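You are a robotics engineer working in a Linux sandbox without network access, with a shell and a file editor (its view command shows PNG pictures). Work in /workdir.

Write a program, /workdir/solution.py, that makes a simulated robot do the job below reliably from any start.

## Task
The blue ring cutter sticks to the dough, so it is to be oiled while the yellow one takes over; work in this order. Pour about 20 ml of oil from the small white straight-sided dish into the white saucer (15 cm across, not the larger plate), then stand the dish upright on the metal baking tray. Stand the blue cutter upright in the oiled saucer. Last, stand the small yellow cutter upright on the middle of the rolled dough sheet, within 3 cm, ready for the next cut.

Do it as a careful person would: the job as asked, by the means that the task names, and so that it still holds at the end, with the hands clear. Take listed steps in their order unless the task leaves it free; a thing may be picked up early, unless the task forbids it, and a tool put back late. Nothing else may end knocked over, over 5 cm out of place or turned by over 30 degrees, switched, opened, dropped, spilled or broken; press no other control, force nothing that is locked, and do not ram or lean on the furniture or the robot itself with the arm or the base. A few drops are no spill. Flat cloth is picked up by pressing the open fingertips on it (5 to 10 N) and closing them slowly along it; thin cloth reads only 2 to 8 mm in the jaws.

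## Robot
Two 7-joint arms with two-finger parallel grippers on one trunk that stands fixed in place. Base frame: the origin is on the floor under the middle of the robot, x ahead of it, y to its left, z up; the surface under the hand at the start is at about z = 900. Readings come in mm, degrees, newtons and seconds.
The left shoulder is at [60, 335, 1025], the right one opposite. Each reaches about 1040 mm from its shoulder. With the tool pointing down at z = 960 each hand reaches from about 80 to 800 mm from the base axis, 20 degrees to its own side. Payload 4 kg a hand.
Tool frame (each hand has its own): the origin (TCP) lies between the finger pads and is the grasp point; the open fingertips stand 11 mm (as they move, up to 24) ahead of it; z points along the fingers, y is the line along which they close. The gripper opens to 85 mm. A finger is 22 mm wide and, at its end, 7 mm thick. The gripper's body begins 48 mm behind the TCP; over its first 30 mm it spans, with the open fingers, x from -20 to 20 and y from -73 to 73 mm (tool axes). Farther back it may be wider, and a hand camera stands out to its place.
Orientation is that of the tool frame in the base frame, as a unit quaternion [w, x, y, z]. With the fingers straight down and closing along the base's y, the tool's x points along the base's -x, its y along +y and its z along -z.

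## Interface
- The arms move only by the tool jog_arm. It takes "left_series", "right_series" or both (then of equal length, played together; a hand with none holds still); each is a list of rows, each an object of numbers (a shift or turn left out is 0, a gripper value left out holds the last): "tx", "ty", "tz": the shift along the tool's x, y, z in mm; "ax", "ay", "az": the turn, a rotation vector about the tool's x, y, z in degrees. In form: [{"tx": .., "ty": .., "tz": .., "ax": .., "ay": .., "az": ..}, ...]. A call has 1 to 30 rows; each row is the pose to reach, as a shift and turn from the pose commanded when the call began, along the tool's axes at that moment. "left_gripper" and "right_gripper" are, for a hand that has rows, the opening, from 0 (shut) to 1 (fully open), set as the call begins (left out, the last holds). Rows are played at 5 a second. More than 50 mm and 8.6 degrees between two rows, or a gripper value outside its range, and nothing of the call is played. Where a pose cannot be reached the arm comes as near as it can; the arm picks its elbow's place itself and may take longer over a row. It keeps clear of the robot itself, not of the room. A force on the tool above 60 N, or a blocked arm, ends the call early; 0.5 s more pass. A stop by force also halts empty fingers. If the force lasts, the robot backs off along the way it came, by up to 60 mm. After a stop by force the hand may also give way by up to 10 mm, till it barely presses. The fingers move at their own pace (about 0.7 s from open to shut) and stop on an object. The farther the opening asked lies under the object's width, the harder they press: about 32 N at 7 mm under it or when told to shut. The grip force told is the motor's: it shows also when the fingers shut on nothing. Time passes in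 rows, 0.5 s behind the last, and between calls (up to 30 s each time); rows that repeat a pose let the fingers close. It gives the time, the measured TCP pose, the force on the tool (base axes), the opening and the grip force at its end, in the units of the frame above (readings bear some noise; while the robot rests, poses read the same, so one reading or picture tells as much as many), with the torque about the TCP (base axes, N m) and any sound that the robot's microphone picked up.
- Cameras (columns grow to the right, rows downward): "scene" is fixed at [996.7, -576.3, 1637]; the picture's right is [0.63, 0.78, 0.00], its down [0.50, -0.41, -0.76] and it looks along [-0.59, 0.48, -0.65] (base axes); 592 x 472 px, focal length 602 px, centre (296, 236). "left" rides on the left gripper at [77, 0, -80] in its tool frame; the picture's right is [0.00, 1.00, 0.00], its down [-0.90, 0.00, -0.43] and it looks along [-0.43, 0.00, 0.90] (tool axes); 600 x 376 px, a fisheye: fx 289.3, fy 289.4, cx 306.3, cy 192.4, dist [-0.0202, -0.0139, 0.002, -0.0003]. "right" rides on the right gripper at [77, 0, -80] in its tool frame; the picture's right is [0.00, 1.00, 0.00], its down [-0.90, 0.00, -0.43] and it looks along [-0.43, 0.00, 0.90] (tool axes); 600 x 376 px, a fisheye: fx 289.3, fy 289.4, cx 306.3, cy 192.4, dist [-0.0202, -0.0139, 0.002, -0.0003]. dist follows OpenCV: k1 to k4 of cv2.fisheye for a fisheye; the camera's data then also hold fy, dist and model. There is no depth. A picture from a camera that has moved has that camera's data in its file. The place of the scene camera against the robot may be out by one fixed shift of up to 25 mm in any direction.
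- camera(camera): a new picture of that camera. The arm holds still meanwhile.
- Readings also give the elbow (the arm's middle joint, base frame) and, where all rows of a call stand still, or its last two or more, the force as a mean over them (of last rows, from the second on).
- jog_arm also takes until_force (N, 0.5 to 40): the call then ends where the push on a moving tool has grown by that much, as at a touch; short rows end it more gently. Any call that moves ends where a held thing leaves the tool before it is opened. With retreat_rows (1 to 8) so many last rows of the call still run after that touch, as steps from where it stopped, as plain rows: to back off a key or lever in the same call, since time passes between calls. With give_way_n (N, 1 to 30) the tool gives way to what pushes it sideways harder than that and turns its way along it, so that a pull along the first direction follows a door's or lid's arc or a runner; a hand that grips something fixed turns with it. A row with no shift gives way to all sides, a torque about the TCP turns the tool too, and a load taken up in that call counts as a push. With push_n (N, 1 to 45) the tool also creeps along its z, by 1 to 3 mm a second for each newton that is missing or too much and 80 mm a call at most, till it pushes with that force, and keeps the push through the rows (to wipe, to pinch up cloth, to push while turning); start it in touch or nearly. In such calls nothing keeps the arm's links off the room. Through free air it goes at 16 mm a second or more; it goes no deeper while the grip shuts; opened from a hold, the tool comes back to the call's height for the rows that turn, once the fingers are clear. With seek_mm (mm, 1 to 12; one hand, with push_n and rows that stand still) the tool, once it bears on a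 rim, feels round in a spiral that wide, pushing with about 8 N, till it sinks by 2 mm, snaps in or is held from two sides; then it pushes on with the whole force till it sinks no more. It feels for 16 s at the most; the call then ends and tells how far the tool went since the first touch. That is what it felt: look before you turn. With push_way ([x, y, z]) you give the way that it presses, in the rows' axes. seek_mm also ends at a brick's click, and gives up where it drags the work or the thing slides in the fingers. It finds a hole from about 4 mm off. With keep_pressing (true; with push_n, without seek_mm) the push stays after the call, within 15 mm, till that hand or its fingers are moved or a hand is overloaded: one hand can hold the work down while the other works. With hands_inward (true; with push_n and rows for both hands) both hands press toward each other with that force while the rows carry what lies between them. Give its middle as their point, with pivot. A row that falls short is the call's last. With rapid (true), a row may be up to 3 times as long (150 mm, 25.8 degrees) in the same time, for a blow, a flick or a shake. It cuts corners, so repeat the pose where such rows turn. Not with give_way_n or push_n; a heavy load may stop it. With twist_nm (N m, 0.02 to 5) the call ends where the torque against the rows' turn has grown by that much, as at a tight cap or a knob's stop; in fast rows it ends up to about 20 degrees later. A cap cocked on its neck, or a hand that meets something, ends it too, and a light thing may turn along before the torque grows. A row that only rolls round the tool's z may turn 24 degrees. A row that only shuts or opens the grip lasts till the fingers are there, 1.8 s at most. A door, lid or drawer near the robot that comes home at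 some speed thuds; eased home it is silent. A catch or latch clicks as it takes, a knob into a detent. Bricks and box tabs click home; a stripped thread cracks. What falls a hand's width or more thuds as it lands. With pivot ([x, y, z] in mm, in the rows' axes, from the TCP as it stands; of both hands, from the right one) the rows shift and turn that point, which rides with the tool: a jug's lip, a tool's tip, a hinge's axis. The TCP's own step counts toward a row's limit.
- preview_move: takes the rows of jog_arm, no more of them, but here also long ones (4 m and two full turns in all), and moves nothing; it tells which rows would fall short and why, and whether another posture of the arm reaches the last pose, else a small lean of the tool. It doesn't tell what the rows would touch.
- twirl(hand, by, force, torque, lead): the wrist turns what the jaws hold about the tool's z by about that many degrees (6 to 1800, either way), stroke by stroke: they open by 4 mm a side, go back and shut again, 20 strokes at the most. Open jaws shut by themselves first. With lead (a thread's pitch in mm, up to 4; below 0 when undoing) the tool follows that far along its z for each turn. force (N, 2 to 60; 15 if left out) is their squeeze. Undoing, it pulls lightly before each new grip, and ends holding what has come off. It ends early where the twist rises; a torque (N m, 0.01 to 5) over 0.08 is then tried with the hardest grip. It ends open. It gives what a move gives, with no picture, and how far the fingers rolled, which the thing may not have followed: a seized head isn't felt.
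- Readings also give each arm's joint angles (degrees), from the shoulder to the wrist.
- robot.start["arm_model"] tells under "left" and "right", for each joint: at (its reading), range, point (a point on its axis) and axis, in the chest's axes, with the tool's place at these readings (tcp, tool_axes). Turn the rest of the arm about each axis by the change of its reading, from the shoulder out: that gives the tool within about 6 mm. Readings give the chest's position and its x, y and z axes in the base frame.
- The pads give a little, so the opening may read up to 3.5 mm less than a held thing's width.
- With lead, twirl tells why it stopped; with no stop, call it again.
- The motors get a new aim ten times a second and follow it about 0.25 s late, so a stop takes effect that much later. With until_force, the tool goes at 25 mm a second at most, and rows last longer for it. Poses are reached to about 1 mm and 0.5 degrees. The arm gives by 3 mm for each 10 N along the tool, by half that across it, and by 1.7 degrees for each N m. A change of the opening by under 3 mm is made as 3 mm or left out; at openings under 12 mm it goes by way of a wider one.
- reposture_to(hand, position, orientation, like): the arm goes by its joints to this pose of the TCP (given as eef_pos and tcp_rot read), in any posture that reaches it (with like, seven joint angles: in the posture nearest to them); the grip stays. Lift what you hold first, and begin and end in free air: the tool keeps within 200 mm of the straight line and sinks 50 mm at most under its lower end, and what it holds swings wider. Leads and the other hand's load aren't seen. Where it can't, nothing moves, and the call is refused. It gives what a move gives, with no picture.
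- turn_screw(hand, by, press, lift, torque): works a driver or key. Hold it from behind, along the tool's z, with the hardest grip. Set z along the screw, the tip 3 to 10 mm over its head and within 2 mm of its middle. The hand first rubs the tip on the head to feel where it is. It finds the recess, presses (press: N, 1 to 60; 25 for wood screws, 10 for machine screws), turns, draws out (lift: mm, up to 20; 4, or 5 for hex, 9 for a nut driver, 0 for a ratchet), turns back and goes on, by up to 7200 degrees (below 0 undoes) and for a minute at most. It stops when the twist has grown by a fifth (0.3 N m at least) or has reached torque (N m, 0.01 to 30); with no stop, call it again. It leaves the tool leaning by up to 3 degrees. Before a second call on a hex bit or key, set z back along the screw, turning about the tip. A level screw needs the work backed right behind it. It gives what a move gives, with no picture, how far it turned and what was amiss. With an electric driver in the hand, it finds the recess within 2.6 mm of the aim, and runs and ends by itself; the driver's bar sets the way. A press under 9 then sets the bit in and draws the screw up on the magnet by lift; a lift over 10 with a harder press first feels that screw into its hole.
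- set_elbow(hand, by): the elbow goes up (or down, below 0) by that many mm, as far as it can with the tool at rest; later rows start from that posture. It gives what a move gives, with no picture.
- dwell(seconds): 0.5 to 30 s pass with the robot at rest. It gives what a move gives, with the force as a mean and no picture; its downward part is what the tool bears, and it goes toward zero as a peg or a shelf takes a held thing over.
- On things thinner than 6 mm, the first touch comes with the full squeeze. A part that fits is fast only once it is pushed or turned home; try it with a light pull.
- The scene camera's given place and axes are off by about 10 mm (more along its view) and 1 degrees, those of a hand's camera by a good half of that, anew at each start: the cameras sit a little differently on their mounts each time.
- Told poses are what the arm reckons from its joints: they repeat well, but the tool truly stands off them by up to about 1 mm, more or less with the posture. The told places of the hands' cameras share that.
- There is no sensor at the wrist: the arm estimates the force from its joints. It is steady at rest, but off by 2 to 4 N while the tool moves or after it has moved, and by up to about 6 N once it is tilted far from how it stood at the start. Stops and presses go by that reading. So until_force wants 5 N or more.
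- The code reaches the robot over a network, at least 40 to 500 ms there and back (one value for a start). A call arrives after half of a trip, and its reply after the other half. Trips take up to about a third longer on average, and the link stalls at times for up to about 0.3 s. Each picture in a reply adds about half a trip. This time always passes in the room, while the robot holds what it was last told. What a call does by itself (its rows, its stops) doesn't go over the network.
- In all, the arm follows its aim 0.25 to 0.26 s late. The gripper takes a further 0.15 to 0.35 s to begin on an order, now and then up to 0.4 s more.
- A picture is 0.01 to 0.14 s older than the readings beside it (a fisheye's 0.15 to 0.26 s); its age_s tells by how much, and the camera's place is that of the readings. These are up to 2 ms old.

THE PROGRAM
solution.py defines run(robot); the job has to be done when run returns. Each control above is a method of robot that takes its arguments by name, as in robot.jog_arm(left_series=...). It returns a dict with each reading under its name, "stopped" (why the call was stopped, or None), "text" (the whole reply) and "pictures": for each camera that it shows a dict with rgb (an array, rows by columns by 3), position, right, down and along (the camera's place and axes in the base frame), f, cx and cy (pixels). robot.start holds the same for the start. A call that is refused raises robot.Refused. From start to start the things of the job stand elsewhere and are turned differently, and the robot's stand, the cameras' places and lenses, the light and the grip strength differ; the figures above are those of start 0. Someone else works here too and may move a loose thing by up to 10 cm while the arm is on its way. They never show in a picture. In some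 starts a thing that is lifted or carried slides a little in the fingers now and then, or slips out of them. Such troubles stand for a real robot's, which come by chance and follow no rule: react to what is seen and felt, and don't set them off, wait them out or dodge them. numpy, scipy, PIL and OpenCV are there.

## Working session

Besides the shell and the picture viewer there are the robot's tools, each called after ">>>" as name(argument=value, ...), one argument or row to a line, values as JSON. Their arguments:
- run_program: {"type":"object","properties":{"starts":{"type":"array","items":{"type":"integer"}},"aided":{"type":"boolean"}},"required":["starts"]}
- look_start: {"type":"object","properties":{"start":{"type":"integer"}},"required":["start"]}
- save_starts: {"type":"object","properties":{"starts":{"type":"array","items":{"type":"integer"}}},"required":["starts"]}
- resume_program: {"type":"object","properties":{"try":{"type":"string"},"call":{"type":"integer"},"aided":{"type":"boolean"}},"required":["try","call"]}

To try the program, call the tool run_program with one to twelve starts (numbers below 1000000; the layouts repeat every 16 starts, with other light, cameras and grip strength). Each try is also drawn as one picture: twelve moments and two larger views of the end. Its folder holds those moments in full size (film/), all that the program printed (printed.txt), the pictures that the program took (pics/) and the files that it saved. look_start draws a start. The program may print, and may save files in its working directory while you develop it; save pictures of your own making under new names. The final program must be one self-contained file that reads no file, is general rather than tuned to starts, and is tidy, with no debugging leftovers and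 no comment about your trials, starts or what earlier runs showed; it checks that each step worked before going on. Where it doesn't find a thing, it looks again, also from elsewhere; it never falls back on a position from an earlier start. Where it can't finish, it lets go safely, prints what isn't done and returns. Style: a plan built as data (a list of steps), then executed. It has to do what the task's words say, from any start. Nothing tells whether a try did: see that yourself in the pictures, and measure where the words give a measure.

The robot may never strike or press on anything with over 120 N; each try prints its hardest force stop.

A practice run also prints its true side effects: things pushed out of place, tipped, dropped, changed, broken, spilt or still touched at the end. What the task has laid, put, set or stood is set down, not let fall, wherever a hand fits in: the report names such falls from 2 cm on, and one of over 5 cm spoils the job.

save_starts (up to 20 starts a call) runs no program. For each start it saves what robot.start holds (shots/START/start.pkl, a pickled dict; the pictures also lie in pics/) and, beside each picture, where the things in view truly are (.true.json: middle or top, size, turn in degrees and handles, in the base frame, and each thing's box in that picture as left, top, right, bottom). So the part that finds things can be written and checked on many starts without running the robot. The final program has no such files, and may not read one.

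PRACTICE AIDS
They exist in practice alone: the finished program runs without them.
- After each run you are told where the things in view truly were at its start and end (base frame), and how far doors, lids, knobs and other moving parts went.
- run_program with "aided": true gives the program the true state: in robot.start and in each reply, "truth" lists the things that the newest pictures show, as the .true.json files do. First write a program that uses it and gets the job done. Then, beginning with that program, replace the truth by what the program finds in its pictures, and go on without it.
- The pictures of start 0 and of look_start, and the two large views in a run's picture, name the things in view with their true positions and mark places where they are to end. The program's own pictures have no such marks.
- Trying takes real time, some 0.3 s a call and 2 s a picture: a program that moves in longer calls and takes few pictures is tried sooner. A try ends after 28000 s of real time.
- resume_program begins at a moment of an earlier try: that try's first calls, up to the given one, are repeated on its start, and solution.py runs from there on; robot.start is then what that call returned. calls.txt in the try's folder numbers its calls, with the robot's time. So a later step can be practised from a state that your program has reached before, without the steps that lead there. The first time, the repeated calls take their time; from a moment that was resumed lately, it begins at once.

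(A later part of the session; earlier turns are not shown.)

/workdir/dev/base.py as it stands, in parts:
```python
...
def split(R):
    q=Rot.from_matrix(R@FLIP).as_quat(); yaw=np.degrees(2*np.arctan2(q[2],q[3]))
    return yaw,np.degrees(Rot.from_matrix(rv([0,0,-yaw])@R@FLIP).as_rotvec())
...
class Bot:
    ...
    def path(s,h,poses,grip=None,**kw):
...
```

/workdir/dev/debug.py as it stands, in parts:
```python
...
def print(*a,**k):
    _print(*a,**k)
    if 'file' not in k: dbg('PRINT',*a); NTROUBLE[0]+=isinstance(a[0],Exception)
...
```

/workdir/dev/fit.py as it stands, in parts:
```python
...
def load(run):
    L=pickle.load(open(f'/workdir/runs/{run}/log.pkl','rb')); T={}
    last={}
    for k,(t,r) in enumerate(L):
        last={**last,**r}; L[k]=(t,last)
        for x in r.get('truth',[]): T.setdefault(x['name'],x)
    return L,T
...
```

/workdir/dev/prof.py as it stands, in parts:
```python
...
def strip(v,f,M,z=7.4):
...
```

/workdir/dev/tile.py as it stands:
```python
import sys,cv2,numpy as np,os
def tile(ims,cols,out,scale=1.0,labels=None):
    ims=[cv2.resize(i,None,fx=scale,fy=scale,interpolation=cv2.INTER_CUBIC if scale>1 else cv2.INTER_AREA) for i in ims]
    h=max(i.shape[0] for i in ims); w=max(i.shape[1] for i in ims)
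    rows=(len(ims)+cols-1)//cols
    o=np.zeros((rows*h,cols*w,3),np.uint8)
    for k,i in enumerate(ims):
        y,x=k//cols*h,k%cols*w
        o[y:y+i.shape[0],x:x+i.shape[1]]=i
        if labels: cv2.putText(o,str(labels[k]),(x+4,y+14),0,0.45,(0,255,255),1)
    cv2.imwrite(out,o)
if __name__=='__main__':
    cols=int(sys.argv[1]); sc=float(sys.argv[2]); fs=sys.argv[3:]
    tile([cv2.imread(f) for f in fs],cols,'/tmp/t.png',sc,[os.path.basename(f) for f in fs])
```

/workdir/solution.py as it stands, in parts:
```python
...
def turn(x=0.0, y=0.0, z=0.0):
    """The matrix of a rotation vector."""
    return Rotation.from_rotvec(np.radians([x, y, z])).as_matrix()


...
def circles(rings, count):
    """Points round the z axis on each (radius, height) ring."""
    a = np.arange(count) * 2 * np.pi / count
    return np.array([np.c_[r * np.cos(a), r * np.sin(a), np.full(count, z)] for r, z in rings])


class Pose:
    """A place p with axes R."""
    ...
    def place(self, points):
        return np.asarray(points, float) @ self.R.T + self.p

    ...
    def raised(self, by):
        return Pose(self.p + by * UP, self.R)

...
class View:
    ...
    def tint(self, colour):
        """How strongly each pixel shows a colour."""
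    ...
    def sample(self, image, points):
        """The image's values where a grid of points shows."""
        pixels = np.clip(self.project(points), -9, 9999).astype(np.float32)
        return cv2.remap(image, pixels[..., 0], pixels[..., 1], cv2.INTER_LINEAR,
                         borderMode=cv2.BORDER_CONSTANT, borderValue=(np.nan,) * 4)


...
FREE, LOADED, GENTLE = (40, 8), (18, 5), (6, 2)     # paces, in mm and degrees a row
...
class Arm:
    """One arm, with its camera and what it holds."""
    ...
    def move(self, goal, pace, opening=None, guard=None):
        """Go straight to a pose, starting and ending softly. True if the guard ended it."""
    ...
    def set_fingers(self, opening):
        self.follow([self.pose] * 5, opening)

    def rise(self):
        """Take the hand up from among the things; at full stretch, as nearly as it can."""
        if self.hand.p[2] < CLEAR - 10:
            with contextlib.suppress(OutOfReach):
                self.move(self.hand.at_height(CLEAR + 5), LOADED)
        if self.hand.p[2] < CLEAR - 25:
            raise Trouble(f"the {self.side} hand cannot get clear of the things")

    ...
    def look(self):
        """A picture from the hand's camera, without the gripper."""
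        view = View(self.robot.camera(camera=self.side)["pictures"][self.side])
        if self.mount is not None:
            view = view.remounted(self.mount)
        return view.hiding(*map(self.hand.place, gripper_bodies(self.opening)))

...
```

View /workdir/runs/039_start4004/film.png

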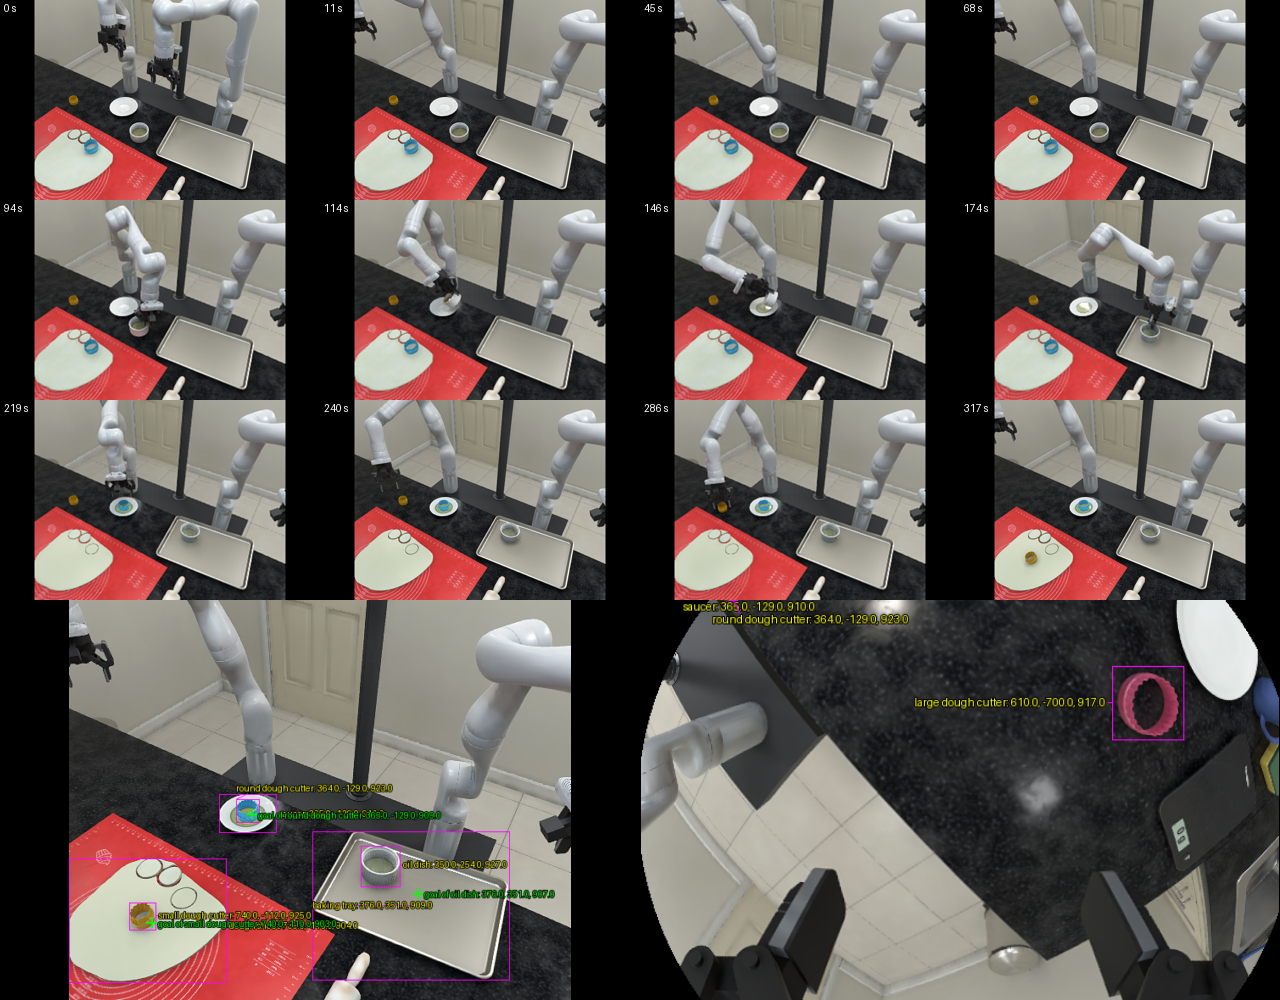

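```bash
cd /workdir && python3 - <<'E'
import sys,glob,cv2
sys.path.insert(0,'dev')
from tile import tile
ims=[];lab=[]
for s in range(4000,4012):
    f=sorted(glob.glob(f'runs/039_start{s}/film/*.png'))[-1]
    i=cv2.imread(f); ims.append(i[130:472,:]); lab.append(s)
print(ims[0].shape)
tile(ims,3,'/tmp/end.png',0.9,lab)
E
ls runs/039_start4004/pics | grep png | tail -22; ls runs/039_start4002/pics | grep png | tail -16
```

```text
(270, 640, 3)
132_right.png
136_right.png
138_scene.png
140_right.png
142_right.png
146_right.png
148_right.png
150_right.png
152_right.png
158_scene.png
160_right.png
162_right.png
165_right.png
168_right.png
170_right.png
172_right.png
174_right.png
176_right.png
179_right.png
181_right.png
185_right.png
187_scene.png
119_right.png
121_right.png
125_right.png
127_scene.png
129_right.png
131_right.png
136_right.png
138_right.png
140_right.png
143_right.png
146_right.png
148_right.png
151_right.png
153_right.png
157_right.png
160_scene.png
```

View /tmp/end.png

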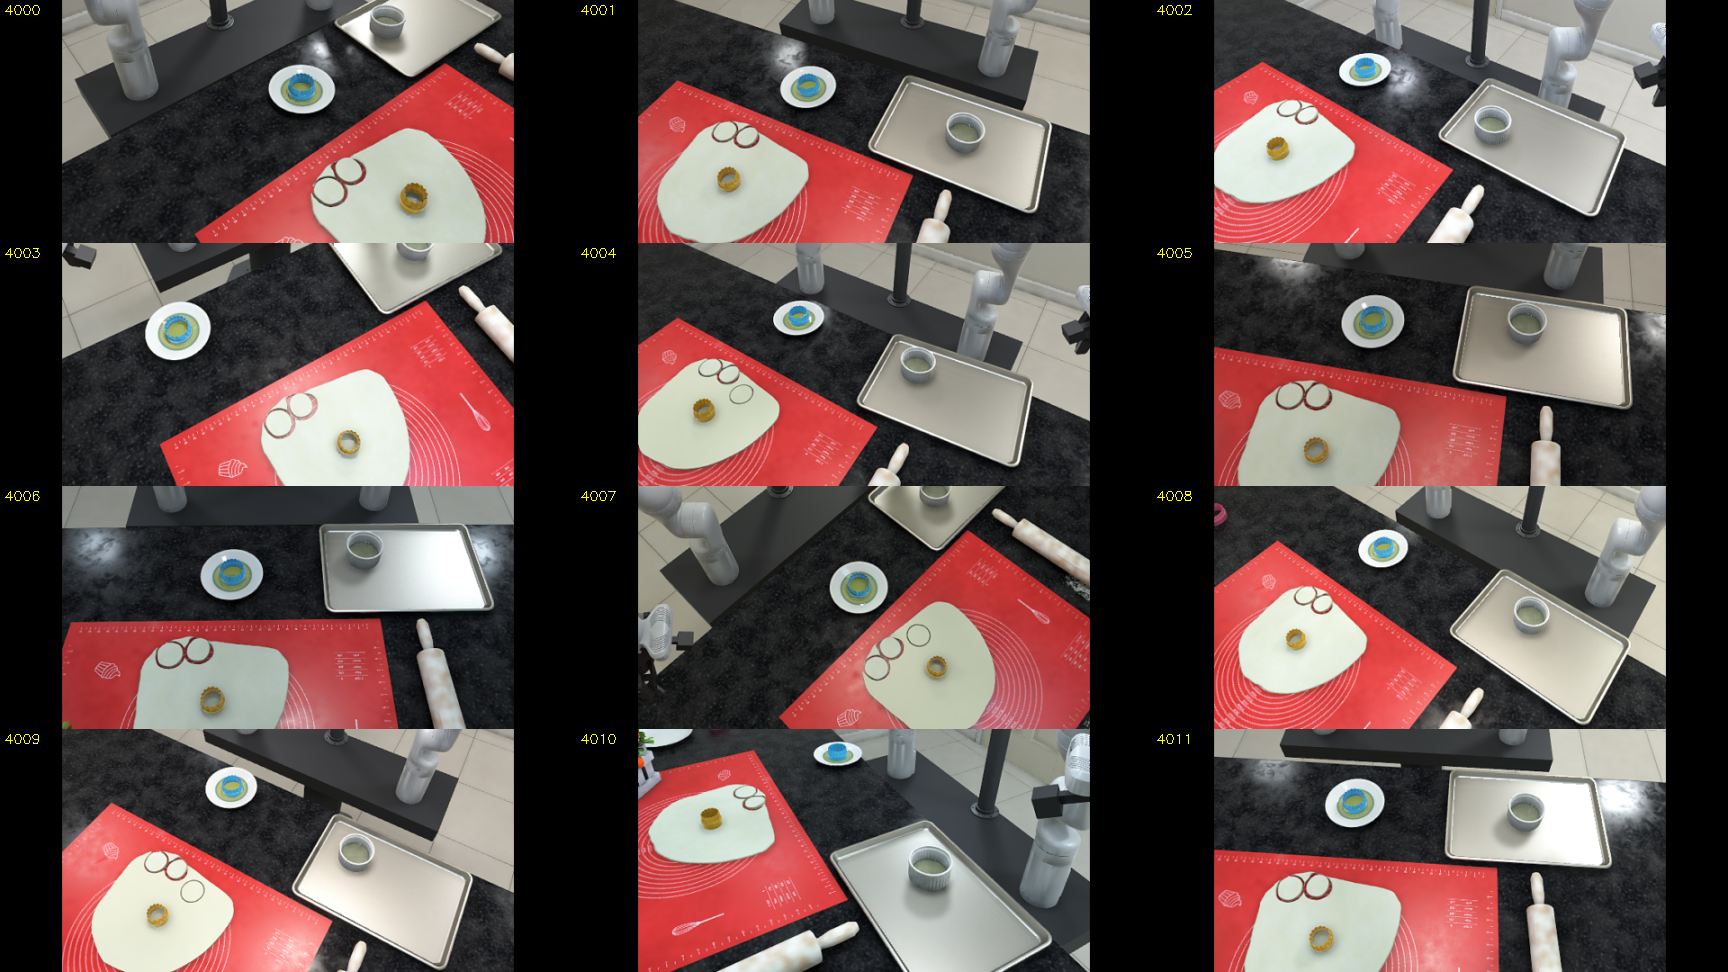

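```bash
cd /workdir && python3 - <<'E'
import sys,glob,cv2
sys.path.insert(0,'dev')
from tile import tile
fs=[f'runs/039_start4004/pics/{k}_right.png' for k in (142,146,148,150,152,160,162,165,168)]+[f'runs/039_start4002/pics/{k}_right.png' for k in (129,131,136)]
tile([cv2.imread(f) for f in fs],3,'/tmp/t.png',0.9,[f[14:18]+' '+f[-13:] for f in fs])
E
ls runs | sed 's/_start.*//' | sort | uniq -c | tail -12; ls runs | tail -32 | head -22; ls dev; cat dev/debug.py; cat dev/exp_cut2.py
```

```text
     12 022
      8 029
      8 030
      3 031
     12 032
      1 033
     12 034
     12 035
      2 036
      2 037
      2 038
     12 039
034_start2022
034_start2023
035_start3004
035_start3005
035_start3006
035_start3007
035_start3008
035_start3009
035_start3010
035_start3011
035_start3012
035_start3013
035_start3014
035_start3015
036_start2021
036_start3007
037_start2021
037_start3007
038_start2021
038_start3007
039_start4000
039_start4001
D_007_start5.pkl
D_007_start7.pkl
F5.pkl
F_007_start5.pkl
F_007_start7.pkl
base.py
brief.sh
cam.py
cam_007_start5.pkl
cam_007_start7.pkl
cav.py
debug.py
e1.py
e2.py
e3.py
e4.py
e5.py
e6.py
exp_cut.py
exp_cut2.py
exp_lay.py
exp_prev.py
exp_spill.py
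exp_yellow.py
fit.py
inhand.py
lev.py
lib.py
plot.py
prof.py
replay.py
shapes.pkl
shapes.py
show.py
sub.py
t_choice.py
t_cutter.py
t_dough.py
t_feas.py
t_find.py
t_held.py
t_held2.py
t_hide.py
t_lying.py
t_mount.py
t_oil.py
t_plan.py
t_puddle.py
t_scene.py
t_slides.py
t_tray.py
t_tray2.py
t_tray3.py
t_tray4.py
t_tray5.py
t_tray6.py
t_tray7.py
t_views.py
tile.py
tilt.py
vols.py


# ---- development wrapper (not part of the final program)
import pickle, time, functools, traceback
LOG=[]; NAMES={SAUCER:'saucer',DISH:'oil dish',BLUE:'round dough cutter',YELLOW:'small dough cutter',TRAY:'baking tray',DOUGH:'dough sheet'}
TR={}; DBG=open('debug.txt','w'); CLK=[0]; NPIC=[0]
def dbg(*a): print('%6.1f p%d'%(CLK[0],NPIC[0]),*a,file=DBG,flush=True)
class Abort(BaseException): pass
LIMIT=[800,6]; NTROUBLE=[0]
class Proxy:
    def __init__(s,r): s._r=r; s.start=r.start; s.Refused=r.Refused; s.note('start',{},r.start)
    def note(s,n,k,rep):
        for x in rep.get('truth',[]) or []:
            if x['name'] in NAMES.values(): TR[x['name']]=x
        CLK[0]=rep.get('clock',CLK[0])
        if n=='camera':
            NPIC[0]+=1; a=[a for a in JOB[0].arms if a.side==k['camera']]
            a=a[0] if a else None
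            LOG.append(dict(n=NPIC[0],cam=k['camera'],pic=rep['pictures'][k['camera']],truth=dict(TR),clock=CLK[0],scene_mount=JOB[0].scene_mount,bodies=[b for x in JOB[0].arms for b in x.bodies()] if not a else None,where={t.name:(p.p,p.R) for t,p in JOB[0].where.items()},
                arm=a and dict(hand=(a.hand.p,a.hand.R),grip=(a.grip.p,a.grip.R),load=a.load and a.load.name,opening=a.opening,mount=a.mount),stack=[f.name for f in traceback.extract_stack()][-9:-3]))
        if n=='set_elbow': dbg('   ELBOW',k,np.round(rep[k['hand']+'_joint angles']),np.round(rep[k['hand']+'_elbow']),rep['text'][:100].replace('\n',' '))
        if rep.get('stopped'): dbg('   stop:',rep['stopped'][:110],[np.round(rep[h+'_ft_force'],1).tolist() for h in('left','right') if h+'_series' in k])
        if 'thud' in rep.get('text','') or 'sound' in rep.get('text',''): dbg('   SOUND',[l for l in rep['text'].split('\n') if 'thud' in l or 'sound' in l])
    def __getattr__(s,n):
        def f(**k):
            if CLK[0]>LIMIT[0] or NTROUBLE[0]>LIMIT[1]: raise Abort()
            rep=getattr(s._r,n)(**k); s.note(n,k,rep); return rep
        return f
def terr(thing,pose):
    t=TR.get(NAMES[thing])
    if not t: return ''
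    if isinstance(thing,Flat): return 'err %s'%np.round(pose.p[:2]-t['centre'][:2],1)
    return 'err %s tilt %.1f/%s'%(np.round(pose.place([0,0,thing.height/2+.3])-t['centre'],1),pose.tilt,t.get('tilt'))
def hook(o,n,after):
    g=o[n] if isinstance(o,dict) else getattr(o,n)
    @functools.wraps(g)
    def f(*a,**k):
        r=g(*a,**k); after(r,*a,**k); return r
    o.__setitem__(n,f) if isinstance(o,dict) else setattr(o,n,f)
hook(Job,'find',lambda r,s,v,t,*a,**k: dbg('find',t.name,'scene' if v.fisheye is None else 'hand','NONE' if r is None else '%s sup %.2f seen %.2f %s'%(np.round(r.pose.p),r.support,r.seen,terr(t,r.pose))) if v.fisheye is not None or r is None or VERB else 0)
VERB=False
def _fit(r,views,t,*a,**k):
    c=traceback.extract_stack()[-3].name
    if c=='calibrate': dbg('calib sup %.2f'%r.support,np.round(r.mount,2),terr(t,r.pose))
hook(globals(),'fit',_fit)
def _held(r,v,t,hand,grip):
    g=hand@grip.inverse(); dbg('inhand',t.name,'sup %.2f seen %.2f'%(r.support,r.seen),'d',np.round(g.local(r.pose.p),1),np.round(turn_vector(g.R.T@r.pose.R)[:2],1),terr(t,r.pose))
hook(globals(),'fit_held',_held)
hook(globals(),'gauge_oil',lambda r,v,d: dbg('   gauge tilt %.1f'%d.tilt,r and round(r,1),'kept %.1f'%oil_kept(d.tilt)))
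hook(globals(),'gauge_pool',lambda r,v,d: dbg('   pool',r and round(r,1),r and 'r %.2f'%np.interp(r,*POOL_VOLUME[::-1])))
hook(Job,'tilt_dish',lambda r,s,a,y,t,rate,*w: rate<1 and dbg('   poured at %.1f'%a.pose.tilt))
hook(Arm,'reaches',lambda r,a,p: r or dbg('   preview short'))
hook(Job,'choose',lambda r,s,t,*a,**k: dbg('choose',t.name,r[0].side,'lean %.0f'%-turn_vector(r[1].R)[1],'yaw-b %.0f'%wrap(r[2]-r[0].bearing(s.where[t].p))))
hook(Arm,'set_fingers',lambda r,a,o: dbg('fingers',o,'->',a.opening,'z %.1f'%a.hand.p[2],'q',np.round(a.joints)))
hook(Arm,'untwist',lambda r,a,g: dbg('UNTWIST',a.side,np.round(a.joints)))
hook(Job,'carry',lambda r,s,a,g: dbg('carried to',np.round(g.p),'yaw-b %.0f'%wrap(g.yaw-a.bearing(g.p)),'ease %.0f'%a.ease(a.hand),'q',np.round(a.joints)))
hook(Job,'search',lambda r,s,t: dbg('SEARCHED',t.name))
JOB=[None]; hook(Job,'__init__',lambda r,s,*a: JOB.__setitem__(0,s))
_print=print
def print(*a,**k):
    _print(*a,**k)
    if 'file' not in k: dbg('PRINT',*a); NTROUBLE[0]+=isinstance(a[0],Exception)
_run=run
def run(robot):
    t0=time.time()
    try: _run(Proxy(robot))
    except Abort: _print('ABORTED (practice limit)')
    finally:
        dbg('real %.0f s'%(time.time()-t0))
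        for e in LOG: e['pic']={**e['pic'],'rgb':cv2.imencode('.png',np.asarray(e['pic']['rgb']))[1]}
        pickle.dump(LOG,open('log.pkl','wb'))


LIMIT[:]=[3000,20]
def ringiness(job,arm,spot):
    v=arm.face(spot,210); im=v.tint('white'); best=0
    for dx,dy in itertools.product(range(-5,6),repeat=2):
        p=v.sample(im,circles([(25,0),(29.3,0),(33.5,0)],48)+spot+[dx,dy,0])
        best=max(best,np.nanmedian((p[0]+p[2])/2-p[1]))
    return best
def force(job,arm):
    r=job.robot.dwell(seconds=0.5); return np.array(r[arm.side+'_ft_force'])
def x_cut(job):
    arm=job.arms[1]; job.inspect(DOUGH,arm); D=job.where[DOUGH].p
    spots=[job.footing(D+[x,y,0]) for x,y in((-60,75),(-20,70),(-15,20),(-25,-30),(-15,-75),(-70,10))]
    hold=HOLDS[BLUE]; k=0
    for n,(variant,off) in enumerate(CASES):
        job.inspect(BLUE,arm); grip=hold.grip(job.choose(BLUE,SAUCER,False) and (10 if job.where[BLUE].p[0]<700 else 20)); yaw=arm.bearing(job.where[BLUE].p)
        c=np.array(TR['round dough cutter']['centre'],float); pose=Pose([*c[:2],908]).at_yaw(yaw); aim=pose@Pose([0,off,0])
        arm.travel((aim@grip).at_height(CLEAR+5),hold.opening); arm.move((aim@grip).raised(30),LOADED); arm.move(aim@grip,GENTLE)
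        rng=np.random.default_rng(n//2); F=variant
        for rep in range(12):
            if rep:
                arm.set_fingers(hold.opening); aim=pose@Pose([rng.uniform(-3,3),(-1)**rep*rng.uniform(0,1.5),rng.uniform(-1,1)],turn(z=rng.uniform(-9,9)))
                arm.move(aim@grip,GENTLE)
            for step in variant: arm.set_fingers(step)
        arm.load,arm.grip=BLUE,pose.inverse()@arm.hand; job.check_grip(arm); t=TR['round dough cutter']['tilt']
        arm.move(aloft(BLUE,pose),GENTLE); job.check_grip(arm)
        new=spots[k%len(spots)]; k+=1
        goal=job.best_yaw(arm,BLUE,arm.grip,Pose(new))[1]; job.carry(arm,goal); job.set_down(arm,goal)
        _print(n,'at',c[:2],'lean %.0f'%-turn_vector(grip.R)[1],'off',off,F,'tilt',t,'ring %.0f'%ringiness(job,arm,pose.p),flush=True)
CASES=[([0],0),([64,58,0],0)]*3
PLAN[1:]=[Step('x',x_cut)]; ATTEMPTS=1
```

View /tmp/t.png

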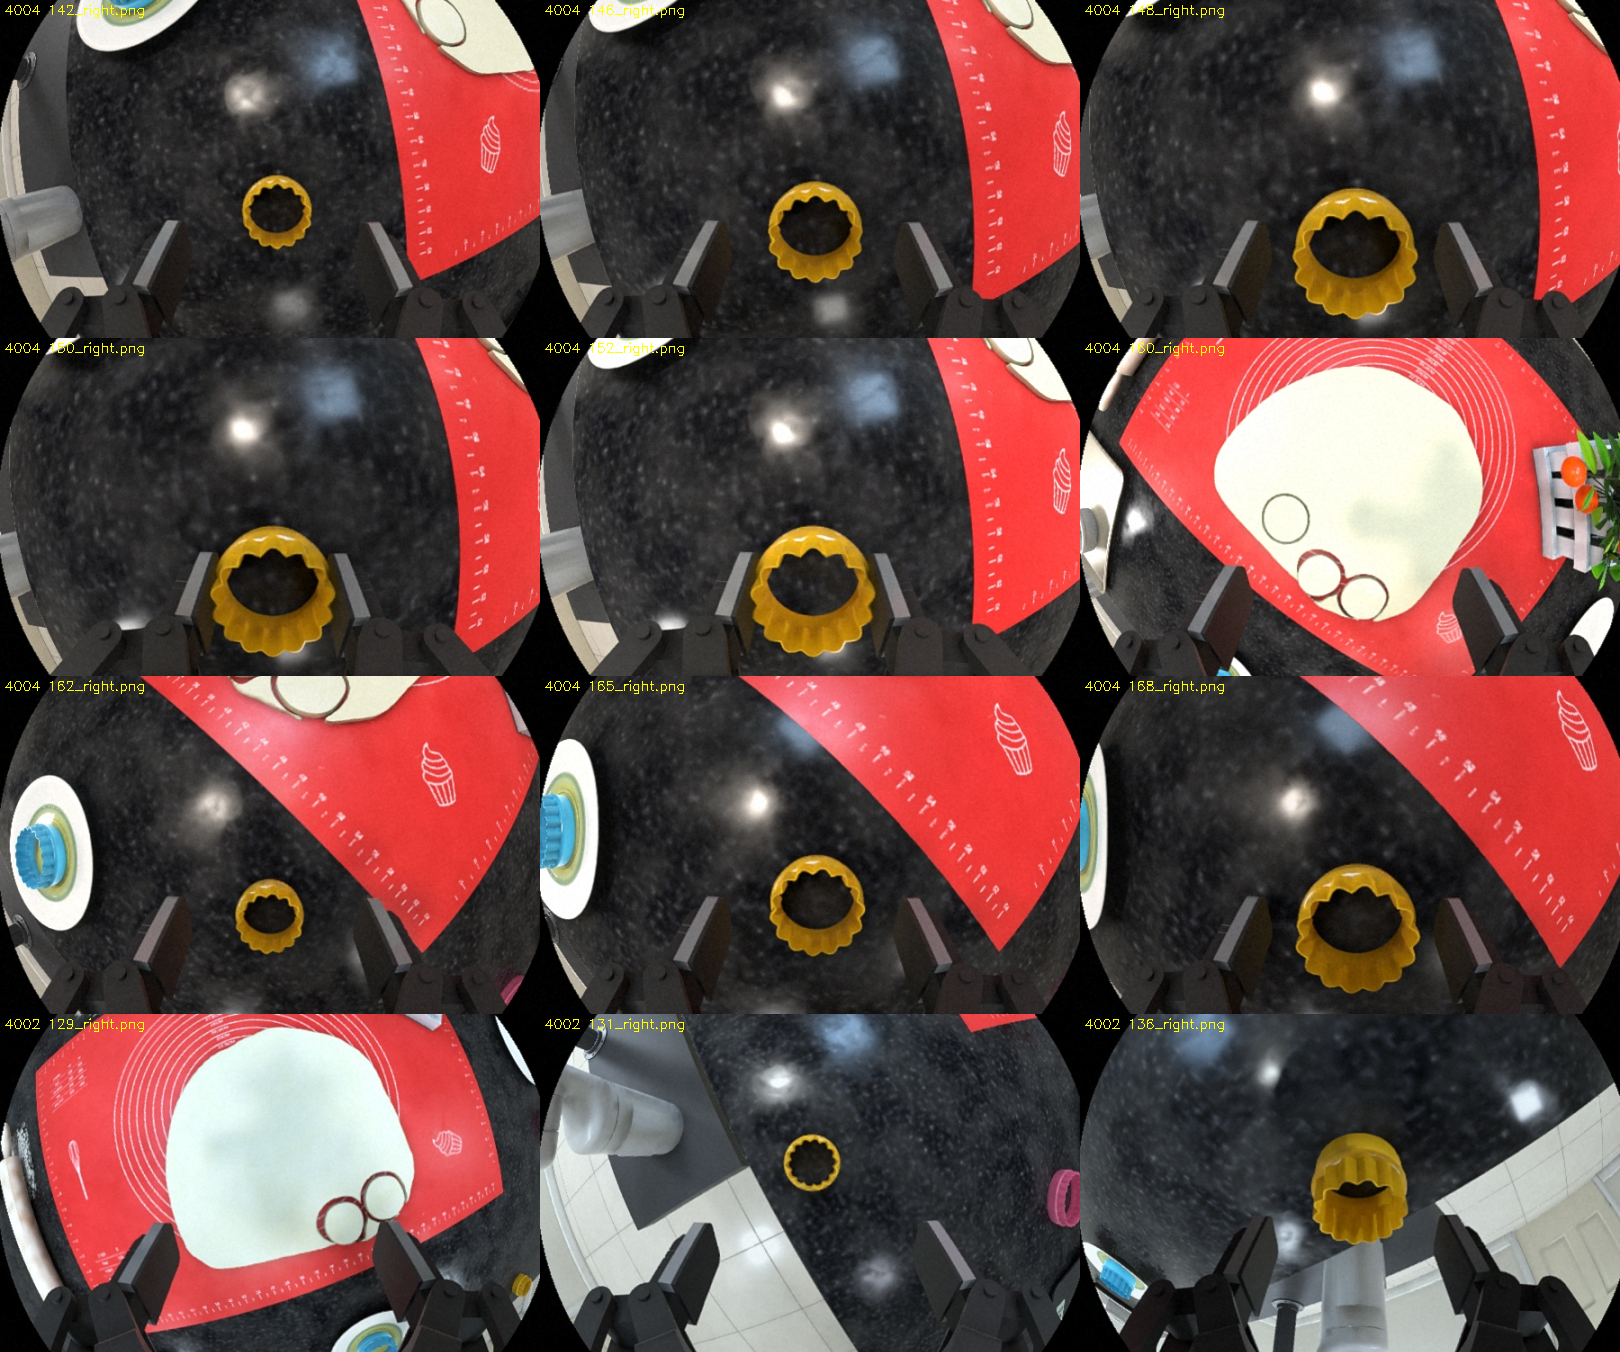

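```bash
cd /workdir && ls runs/039_start4004/pics | grep png | tail -32 | head -13 | tr '\n' ' '; echo; ls runs/039_start4002/pics | grep png | tail -20 | head -9 | tr '\n' ' '; echo; python3 - <<'E'
import sys,glob,cv2,os
sys.path.insert(0,'dev')
from tile import tile
a=sorted(glob.glob('runs/039_start4004/pics/*right.png')); b=sorted(glob.glob('runs/039_start4002/pics/*right.png'))
fa=[f for f in a if int(os.path.basename(f)[:3])<=142][-5:]; fb=[f for f in b if int(os.path.basename(f)[:3])<=131][-5:]
fs=[fa[0],fa[1],fa[2],fa[4],fb[0],fb[1],fb[2],fb[4]]
fs+= [sorted(glob.glob(f'runs/036_start{s}/film/*.png'))[-1] for s in (2021,3007)]
tile([cv2.imread(f) for f in fs],4,'/tmp/t.png',0.75,[f[5:18]+' '+f[-13:] for f in fs])
E
cat runs/036_start3007/printed.txt | head -20; tail -30 runs/036_start3007/solution.py; cat runs/036_start3007/calls.txt | wc -l
```

```text
109_right.png 111_right.png 113_right.png 116_right.png 118_right.png 120_right.png 122_right.png 127_right.png 128_scene.png 130_right.png 132_right.png 136_right.png 138_scene.png 
109_right.png 111_right.png 116_right.png 117_scene.png 119_right.png 121_right.png 125_right.png 127_scene.png 129_right.png 
the right camera cannot get a view
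not done: x

LIMIT[:]=[3000,20]
def ringiness(job,arm,spot):
    v=arm.face(spot,170); im=v.tint('white'); best=0
    for dx,dy in itertools.product(range(-5,6),repeat=2):
        p=v.sample(im,circles([(25,0),(29.3,0),(33.5,0)],48)+spot+[dx,dy,0])
        best=max(best,np.nanmedian((p[0]+p[2])/2-p[1]))
    return best
def force(job,arm):
    r=job.robot.dwell(seconds=0.5); return np.array(r[arm.side+'_ft_force'])
def x_cut(job):
    arm=job.arms[1]; job.inspect(DOUGH,arm); D=job.where[DOUGH].p
    spots=[job.footing(D+[x,y,0]) for x,y in((-15,60),(-10,-10),(-5,-80),(55,-70),(55,0),(55,70))]
    hold=HOLDS[BLUE]; k=0
    for n,(variant,off) in enumerate(CASES):
        job.inspect(BLUE,arm); arm_,grip,yaw=job.choose(BLUE,SAUCER,False)
        c=np.array(TR['round dough cutter']['centre'],float); pose=Pose([*c[:2],908]).at_yaw(yaw); aim=pose@Pose([0,off,0])
        arm.travel((aim@grip).at_height(CLEAR+5),hold.opening); arm.move((aim@grip).raised(30),LOADED); arm.move(aim@grip,GENTLE)
        f0=force(job,arm); F=[]
        for step in variant:
            if step=='up': arm.move(arm.hand.raised(3),GENTLE)
            else: arm.set_fingers(step)
            F.append((step,arm.opening,np.round(force(job,arm)-f0,1).tolist()))
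        arm.load,arm.grip=BLUE,pose.inverse()@arm.hand; job.check_grip(arm); t=TR['round dough cutter']['tilt']
        arm.move(aloft(BLUE,pose),GENTLE); job.check_grip(arm)
        new=spots[k%len(spots)]; k+=1
        goal=job.best_yaw(arm,BLUE,arm.grip,Pose(new))[1]; job.carry(arm,goal); job.set_down(arm,goal)
        _print(n,'at',c[:2],'lean %.0f'%-turn_vector(grip.R)[1],'off',off,F,'tilt',t,'ring %.0f'%ringiness(job,arm,pose.p),flush=True)
CASES=[(v,o) for o in(0,1.5,-2.5) for v in([0],[0],[64,58,'up',0],[64,58,'up',0])]
PLAN[1:]=[Step('x',x_cut)]; ATTEMPTS=1
41
```

View /tmp/t.png

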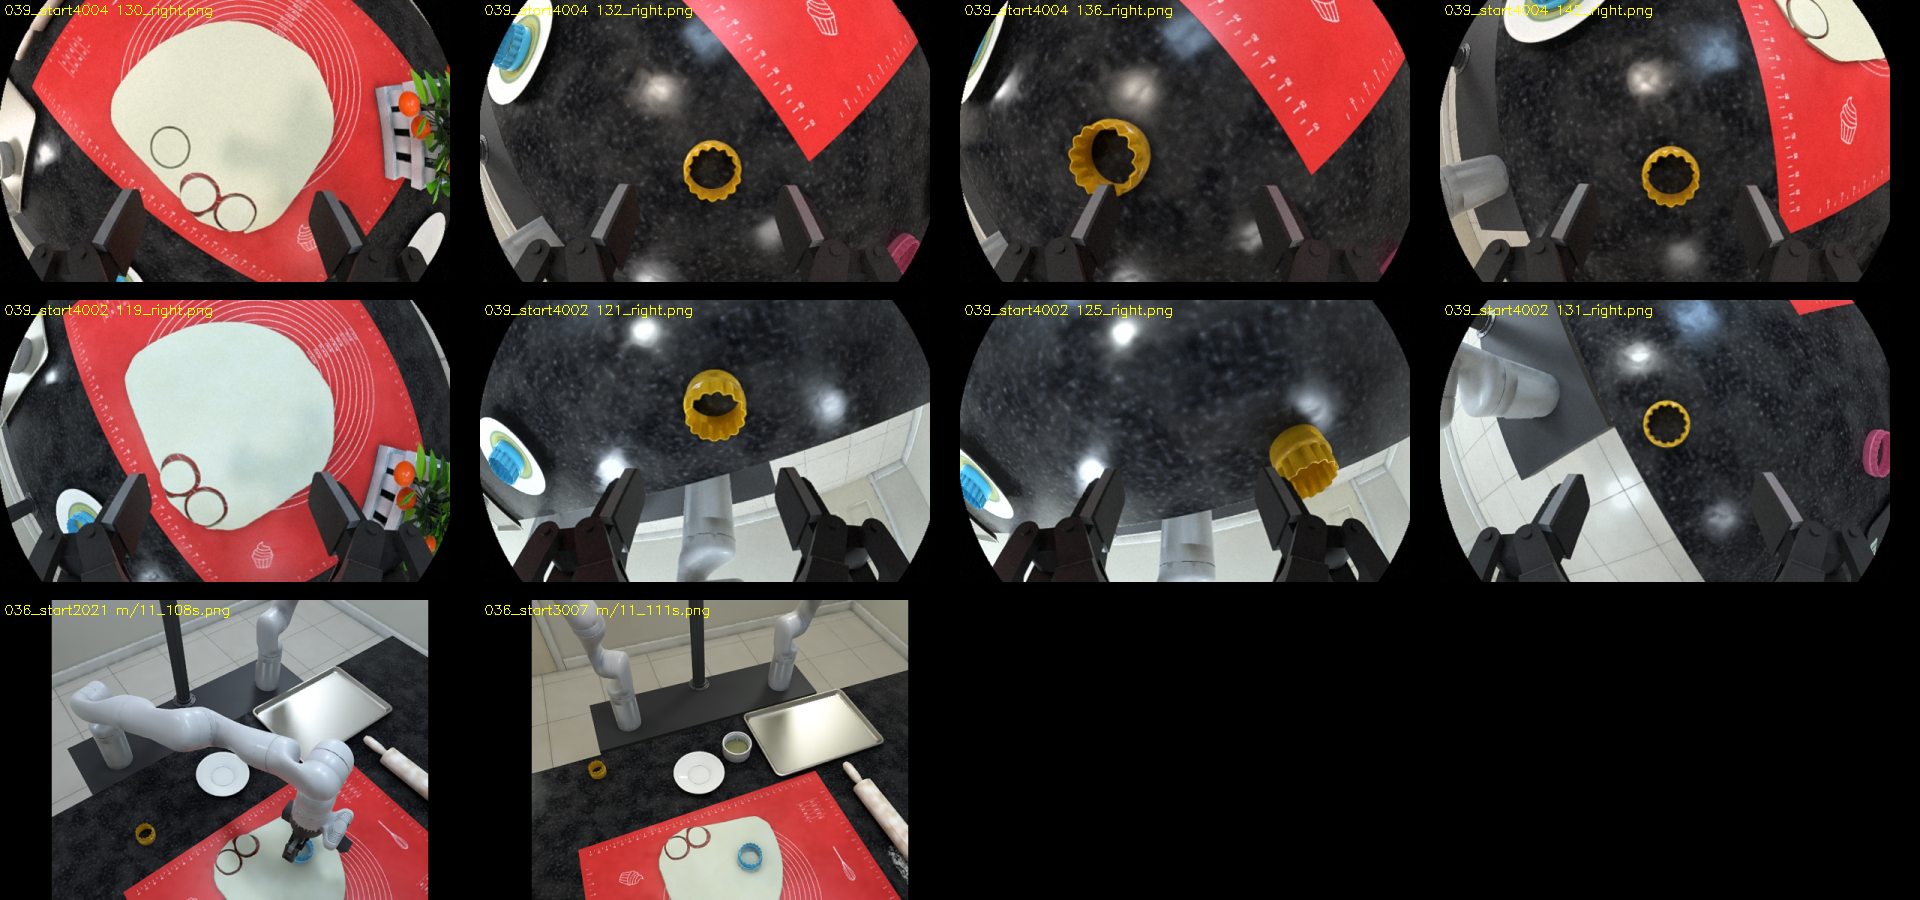

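```bash
cd /workdir && cp solution.py final_039.py && cp -r src src_039 && python3 - <<'E'
import sys,glob,cv2,os,json,numpy as np
sys.path.insert(0,'dev')
from tile import tile
ims=[];lab=[]
for s in (4004,4007,4009):
    d=f'runs/039_start{s}'
    calls=[l.split() for l in open(d+'/calls.txt') if l.strip() and l.split()[0].isdigit()]
    cams=[c for c in calls if c[-1]=='camera']
    pics=sorted(glob.glob(d+'/pics/*.png'))
    pics=[p for p in pics if not os.path.basename(p).startswith('000')]
    print(s,len(cams),len(pics))
    rows=[]
    for c,p in zip(cams,pics):
        j=json.load(open(p[:-4]+'.json')) if os.path.exists(p[:-4]+'.json') else {}
        if 180<float(c[1])<225: print('  ',c[0],c[1],os.path.basename(p),np.round(j.get('position',[0]),1))
E
head -3 runs/039_start4004/calls.txt
```

```text
4004 65 65
   79 181.6 100_right.png [ 369.3  340.1 1214.4]
   80 182.4 101_scene.png [1012.2  477.3 1749.1]
   82 187.7 103_right.png [ 712.7  -65.9 1084.8]
   85 193.0 107_right.png [ 723.3  -51.2 1048. ]
   87 196.0 109_right.png [ 722.4  -51.1 1016.9]
   89 198.7 111_right.png [ 722.4  -51.1 1017. ]
   91 201.3 113_right.png [ 724.3  -56.8 1036. ]
   93 206.4 116_right.png [ 429.2  -91.1 1038.1]
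   95 208.6 118_right.png [ 429.7  -89.7 1027.8]
   97 211.2 120_right.png [ 429.7  -89.1 1018.3]
   99 213.8 122_right.png [ 430.   -89.3 1012.9]
   103 221.9 127_right.png [ 364.  -135.7 1116.2]
   104 222.3 128_scene.png [1012.2  477.3 1749.1]
4007 57 57
   77 181.5 097_right.png [ 360.2  302.8 1069.2]
   79 184.9 099_right.png [ 357.6  301.7 1042.3]
   81 187.6 102_right.png [ 358.3  301.6 1034.5]
   83 190.6 104_right.png [ 358.3  301.1 1028.7]
   87 198.0 109_right.png [ 402.5  256.6 1214.9]
   88 198.9 110_scene.png [ 880.3 -521.9 2092.3]
   90 204.0 112_right.png [ 720.1 -101.  1085.3]
   93 209.3 115_right.png [ 723.7 -107.8 1047.3]
   95 212.4 118_right.png [ 723.6 -106.4 1016.6]
   97 215.3 120_right.png [ 723.8 -106.6 1016.8]
   99 218.0 122_right.png [ 724.6 -113.1 1039.5]
   101 222.1 124_right.png [ 525.3 -113.6 1039. ]
   103 224.5 127_right.png [ 526.2 -113.7 1029.9]
4009 54 54
   82 185.4 103_right.png [ 791.9  -13.9 1068.2]
   84 188.4 105_right.png [ 791.7  -13.3 1037.8]
   86 191.5 107_right.png [ 792.1  -13.6 1038. ]
   88 194.3 109_right.png [ 791.8  -13.6 1060.1]
   90 199.9 112_right.png [ 482.1 -135.5 1060.1]
   92 202.3 114_right.png [ 481.6 -135.6 1051.7]
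   94 205.1 116_right.png [ 481.9 -136.2 1041.2]
   96 208.4 118_right.png [ 482.3 -135.6 1036.4]
   100 215.9 123_right.png [ 436.5 -120.2 1115.1]
   101 216.3 124_scene.png [ 986.3  362.1 1871.4]
   103 221.1 126_right.png [ 751.8  -60.6 1200.3]
1 5.3 s jog_arm
2 10.7 s jog_arm
3 10.7 s camera
```

```bash
cd /workdir && cat > dev/exp_res.py <<'E'


# ---- experiment: resume just before the fingers close on the blue cutter
VARIANT=[0]
def ringiness(arm,spot):
    arm.rise(); arm.move(arm.hand.raised(40),LOADED); arm.move(Pose(arm.hand.p+turn(z=arm.hand.yaw)@[-45,0,0],arm.hand.R),LOADED)
    v=arm.look(); im=v.tint('white'); best=0
    for dx,dy in itertools.product(range(-12,13),repeat=2):
        p=v.sample(im,circles([(25,0),(29.3,0),(33.5,0)],48)+spot+[dx,dy,0])
        best=max(best,np.nanmedian((p[0]+p[2])/2-p[1]))
    return best
def run(robot):
    def tr(rep):
        t=[x for x in rep.get('truth',[]) if x['name']=='round dough cutter']
        return t and (t[0]['centre'],t[0].get('tilt'))
    arm=Arm(robot,'right'); print('start',tr(robot.start),arm.hand.p,'tilt %.0f'%arm.hand.tilt,arm.opening)
    spot=arm.hand.place([0,0,-12]); spot[2]=908
    for step in VARIANT:
        if isinstance(step,tuple): arm.move(arm.hand.raised(step[0]),GENTLE)
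        else: arm.set_fingers(step)
        rep=robot.camera(camera='right'); print(step,arm.opening,tr(rep),np.round(arm.hand.p,1),rep['right_ft_force'],rep['right_grasp_force'])
    arm.move(arm.hand.raised(22),GENTLE)
    print('ring %.0f'%ringiness(arm,spot))
E
cat final_039.py dev/exp_res.py > solution.py; python3 - <<'E'
import sys,glob,cv2,os
sys.path.insert(0,'dev')
from tile import tile
fs=[f'runs/039_start{s}/pics/{k}_right.png' for s,ks in((4004,(109,111,113)),(4007,(118,120,122)),(4009,(105,107,109))) for k in ks]
tile([cv2.imread(f)[150:376,150:460] for f in fs],3,'/tmp/t.png',1.7,[f[14:18]+' '+f[-13:] for f in fs])
E
```

```text
(no output)
```

View /tmp/t.png

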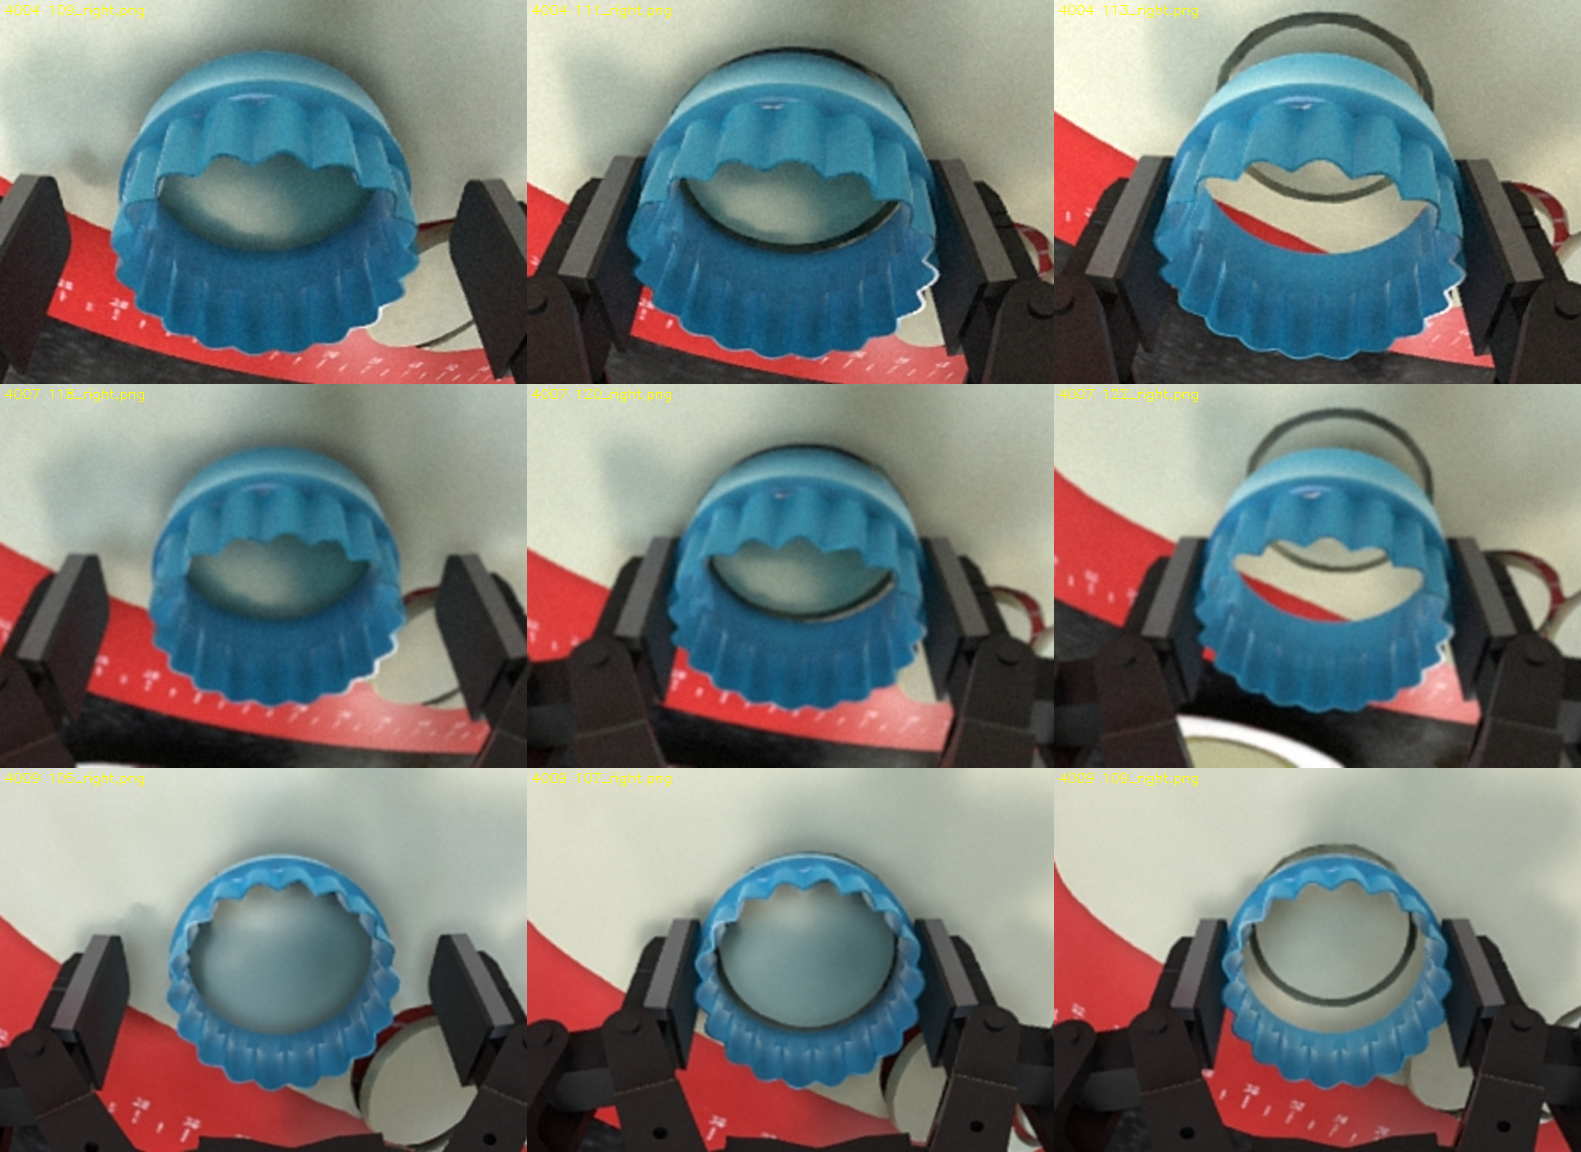

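>>> resume_program(
  try="039_start4004",
  call=87,
  aided=true,
)

```text
start 4004: the program crashed; ended at 199 s after 2 calls; force stops 0; side effects: cutter is still touched; picture: runs/040_start4004/film.png
truly, at the start (base frame, mm): oil dish middle [473.0, 51.0, 923.0], turned -97.0 degrees; saucer middle [365.0, -129.0, 910.0], turned -13.0 degrees; baking tray middle [376.0, 351.0, 909.0], turned 97.0 degrees; round dough cutter middle [652.0, -82.0, 925.0], turned -83.0 degrees; small dough cutter middle [473.0, -395.0, 917.0], turned 26.0 degrees; dough sheet middle [739.0, -116.0, 904.0]; dough scrap middle [602.0, -195.0, 904.0]; dough round middle [624.0, -154.0, 906.0]; dough round middle [634.0, -214.0, 905.0]
truly, at the end (base frame, mm): oil dish middle [350.0, 254.0, 927.0], turned -40.0 degrees; saucer middle [365.0, -129.0, 910.0], turned -13.0 degrees; baking tray middle [376.0, 351.0, 909.0], turned 97.0 degrees; round dough cutter middle [652.0, -81.0, 927.0], turned -83.0 degrees; small dough cutter middle [473.0, -395.0, 917.0], turned 26.0 degrees; dough sheet middle [739.0, -116.0, 904.0]; dough round middle [624.0, -154.0, 906.0]; dough scrap middle [602.0, -195.0, 904.0]; dough round middle [634.0, -214.0, 905.0]; silicone baking mat middle [800.0, -100.0, 900.0], its own corners [[549.0, 250.0, 900.0], [548.0, -450.0, 900.0], [1051.0, -450.0, 900.0], [1052.0, 250.0, 900.0]], 99% lying open; artificial mandarin plant middle [919.0, -368.0, 1019.0], turned -40.0 degrees; rolling pin middle [780.0, 340.0, 928.0], turned 2.0 degrees
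start ([652.0, -82.0, 925.0], 0) [652.  -81.  936.7] tilt 0 85.2
Traceback (most recent call last):
  File "solution.py", line 1561, in run
    rep=robot.camera(camera='right'); print(step,arm.opening,tr(rep),np.round(arm.hand.p,1),rep['right_ft_force'],rep['right_grasp_force'])
                                                                                            ~~~^^^^^^^^^^^^^^^^^^
KeyError: 'right_ft_force'
```

```bash
cd /workdir && sed -i "s/,rep\['right_ft_force'\],rep\['right_grasp_force'\])/)/" dev/exp_res.py && cat final_039.py dev/exp_res.py > solution.py
```

```text
(no output)
```

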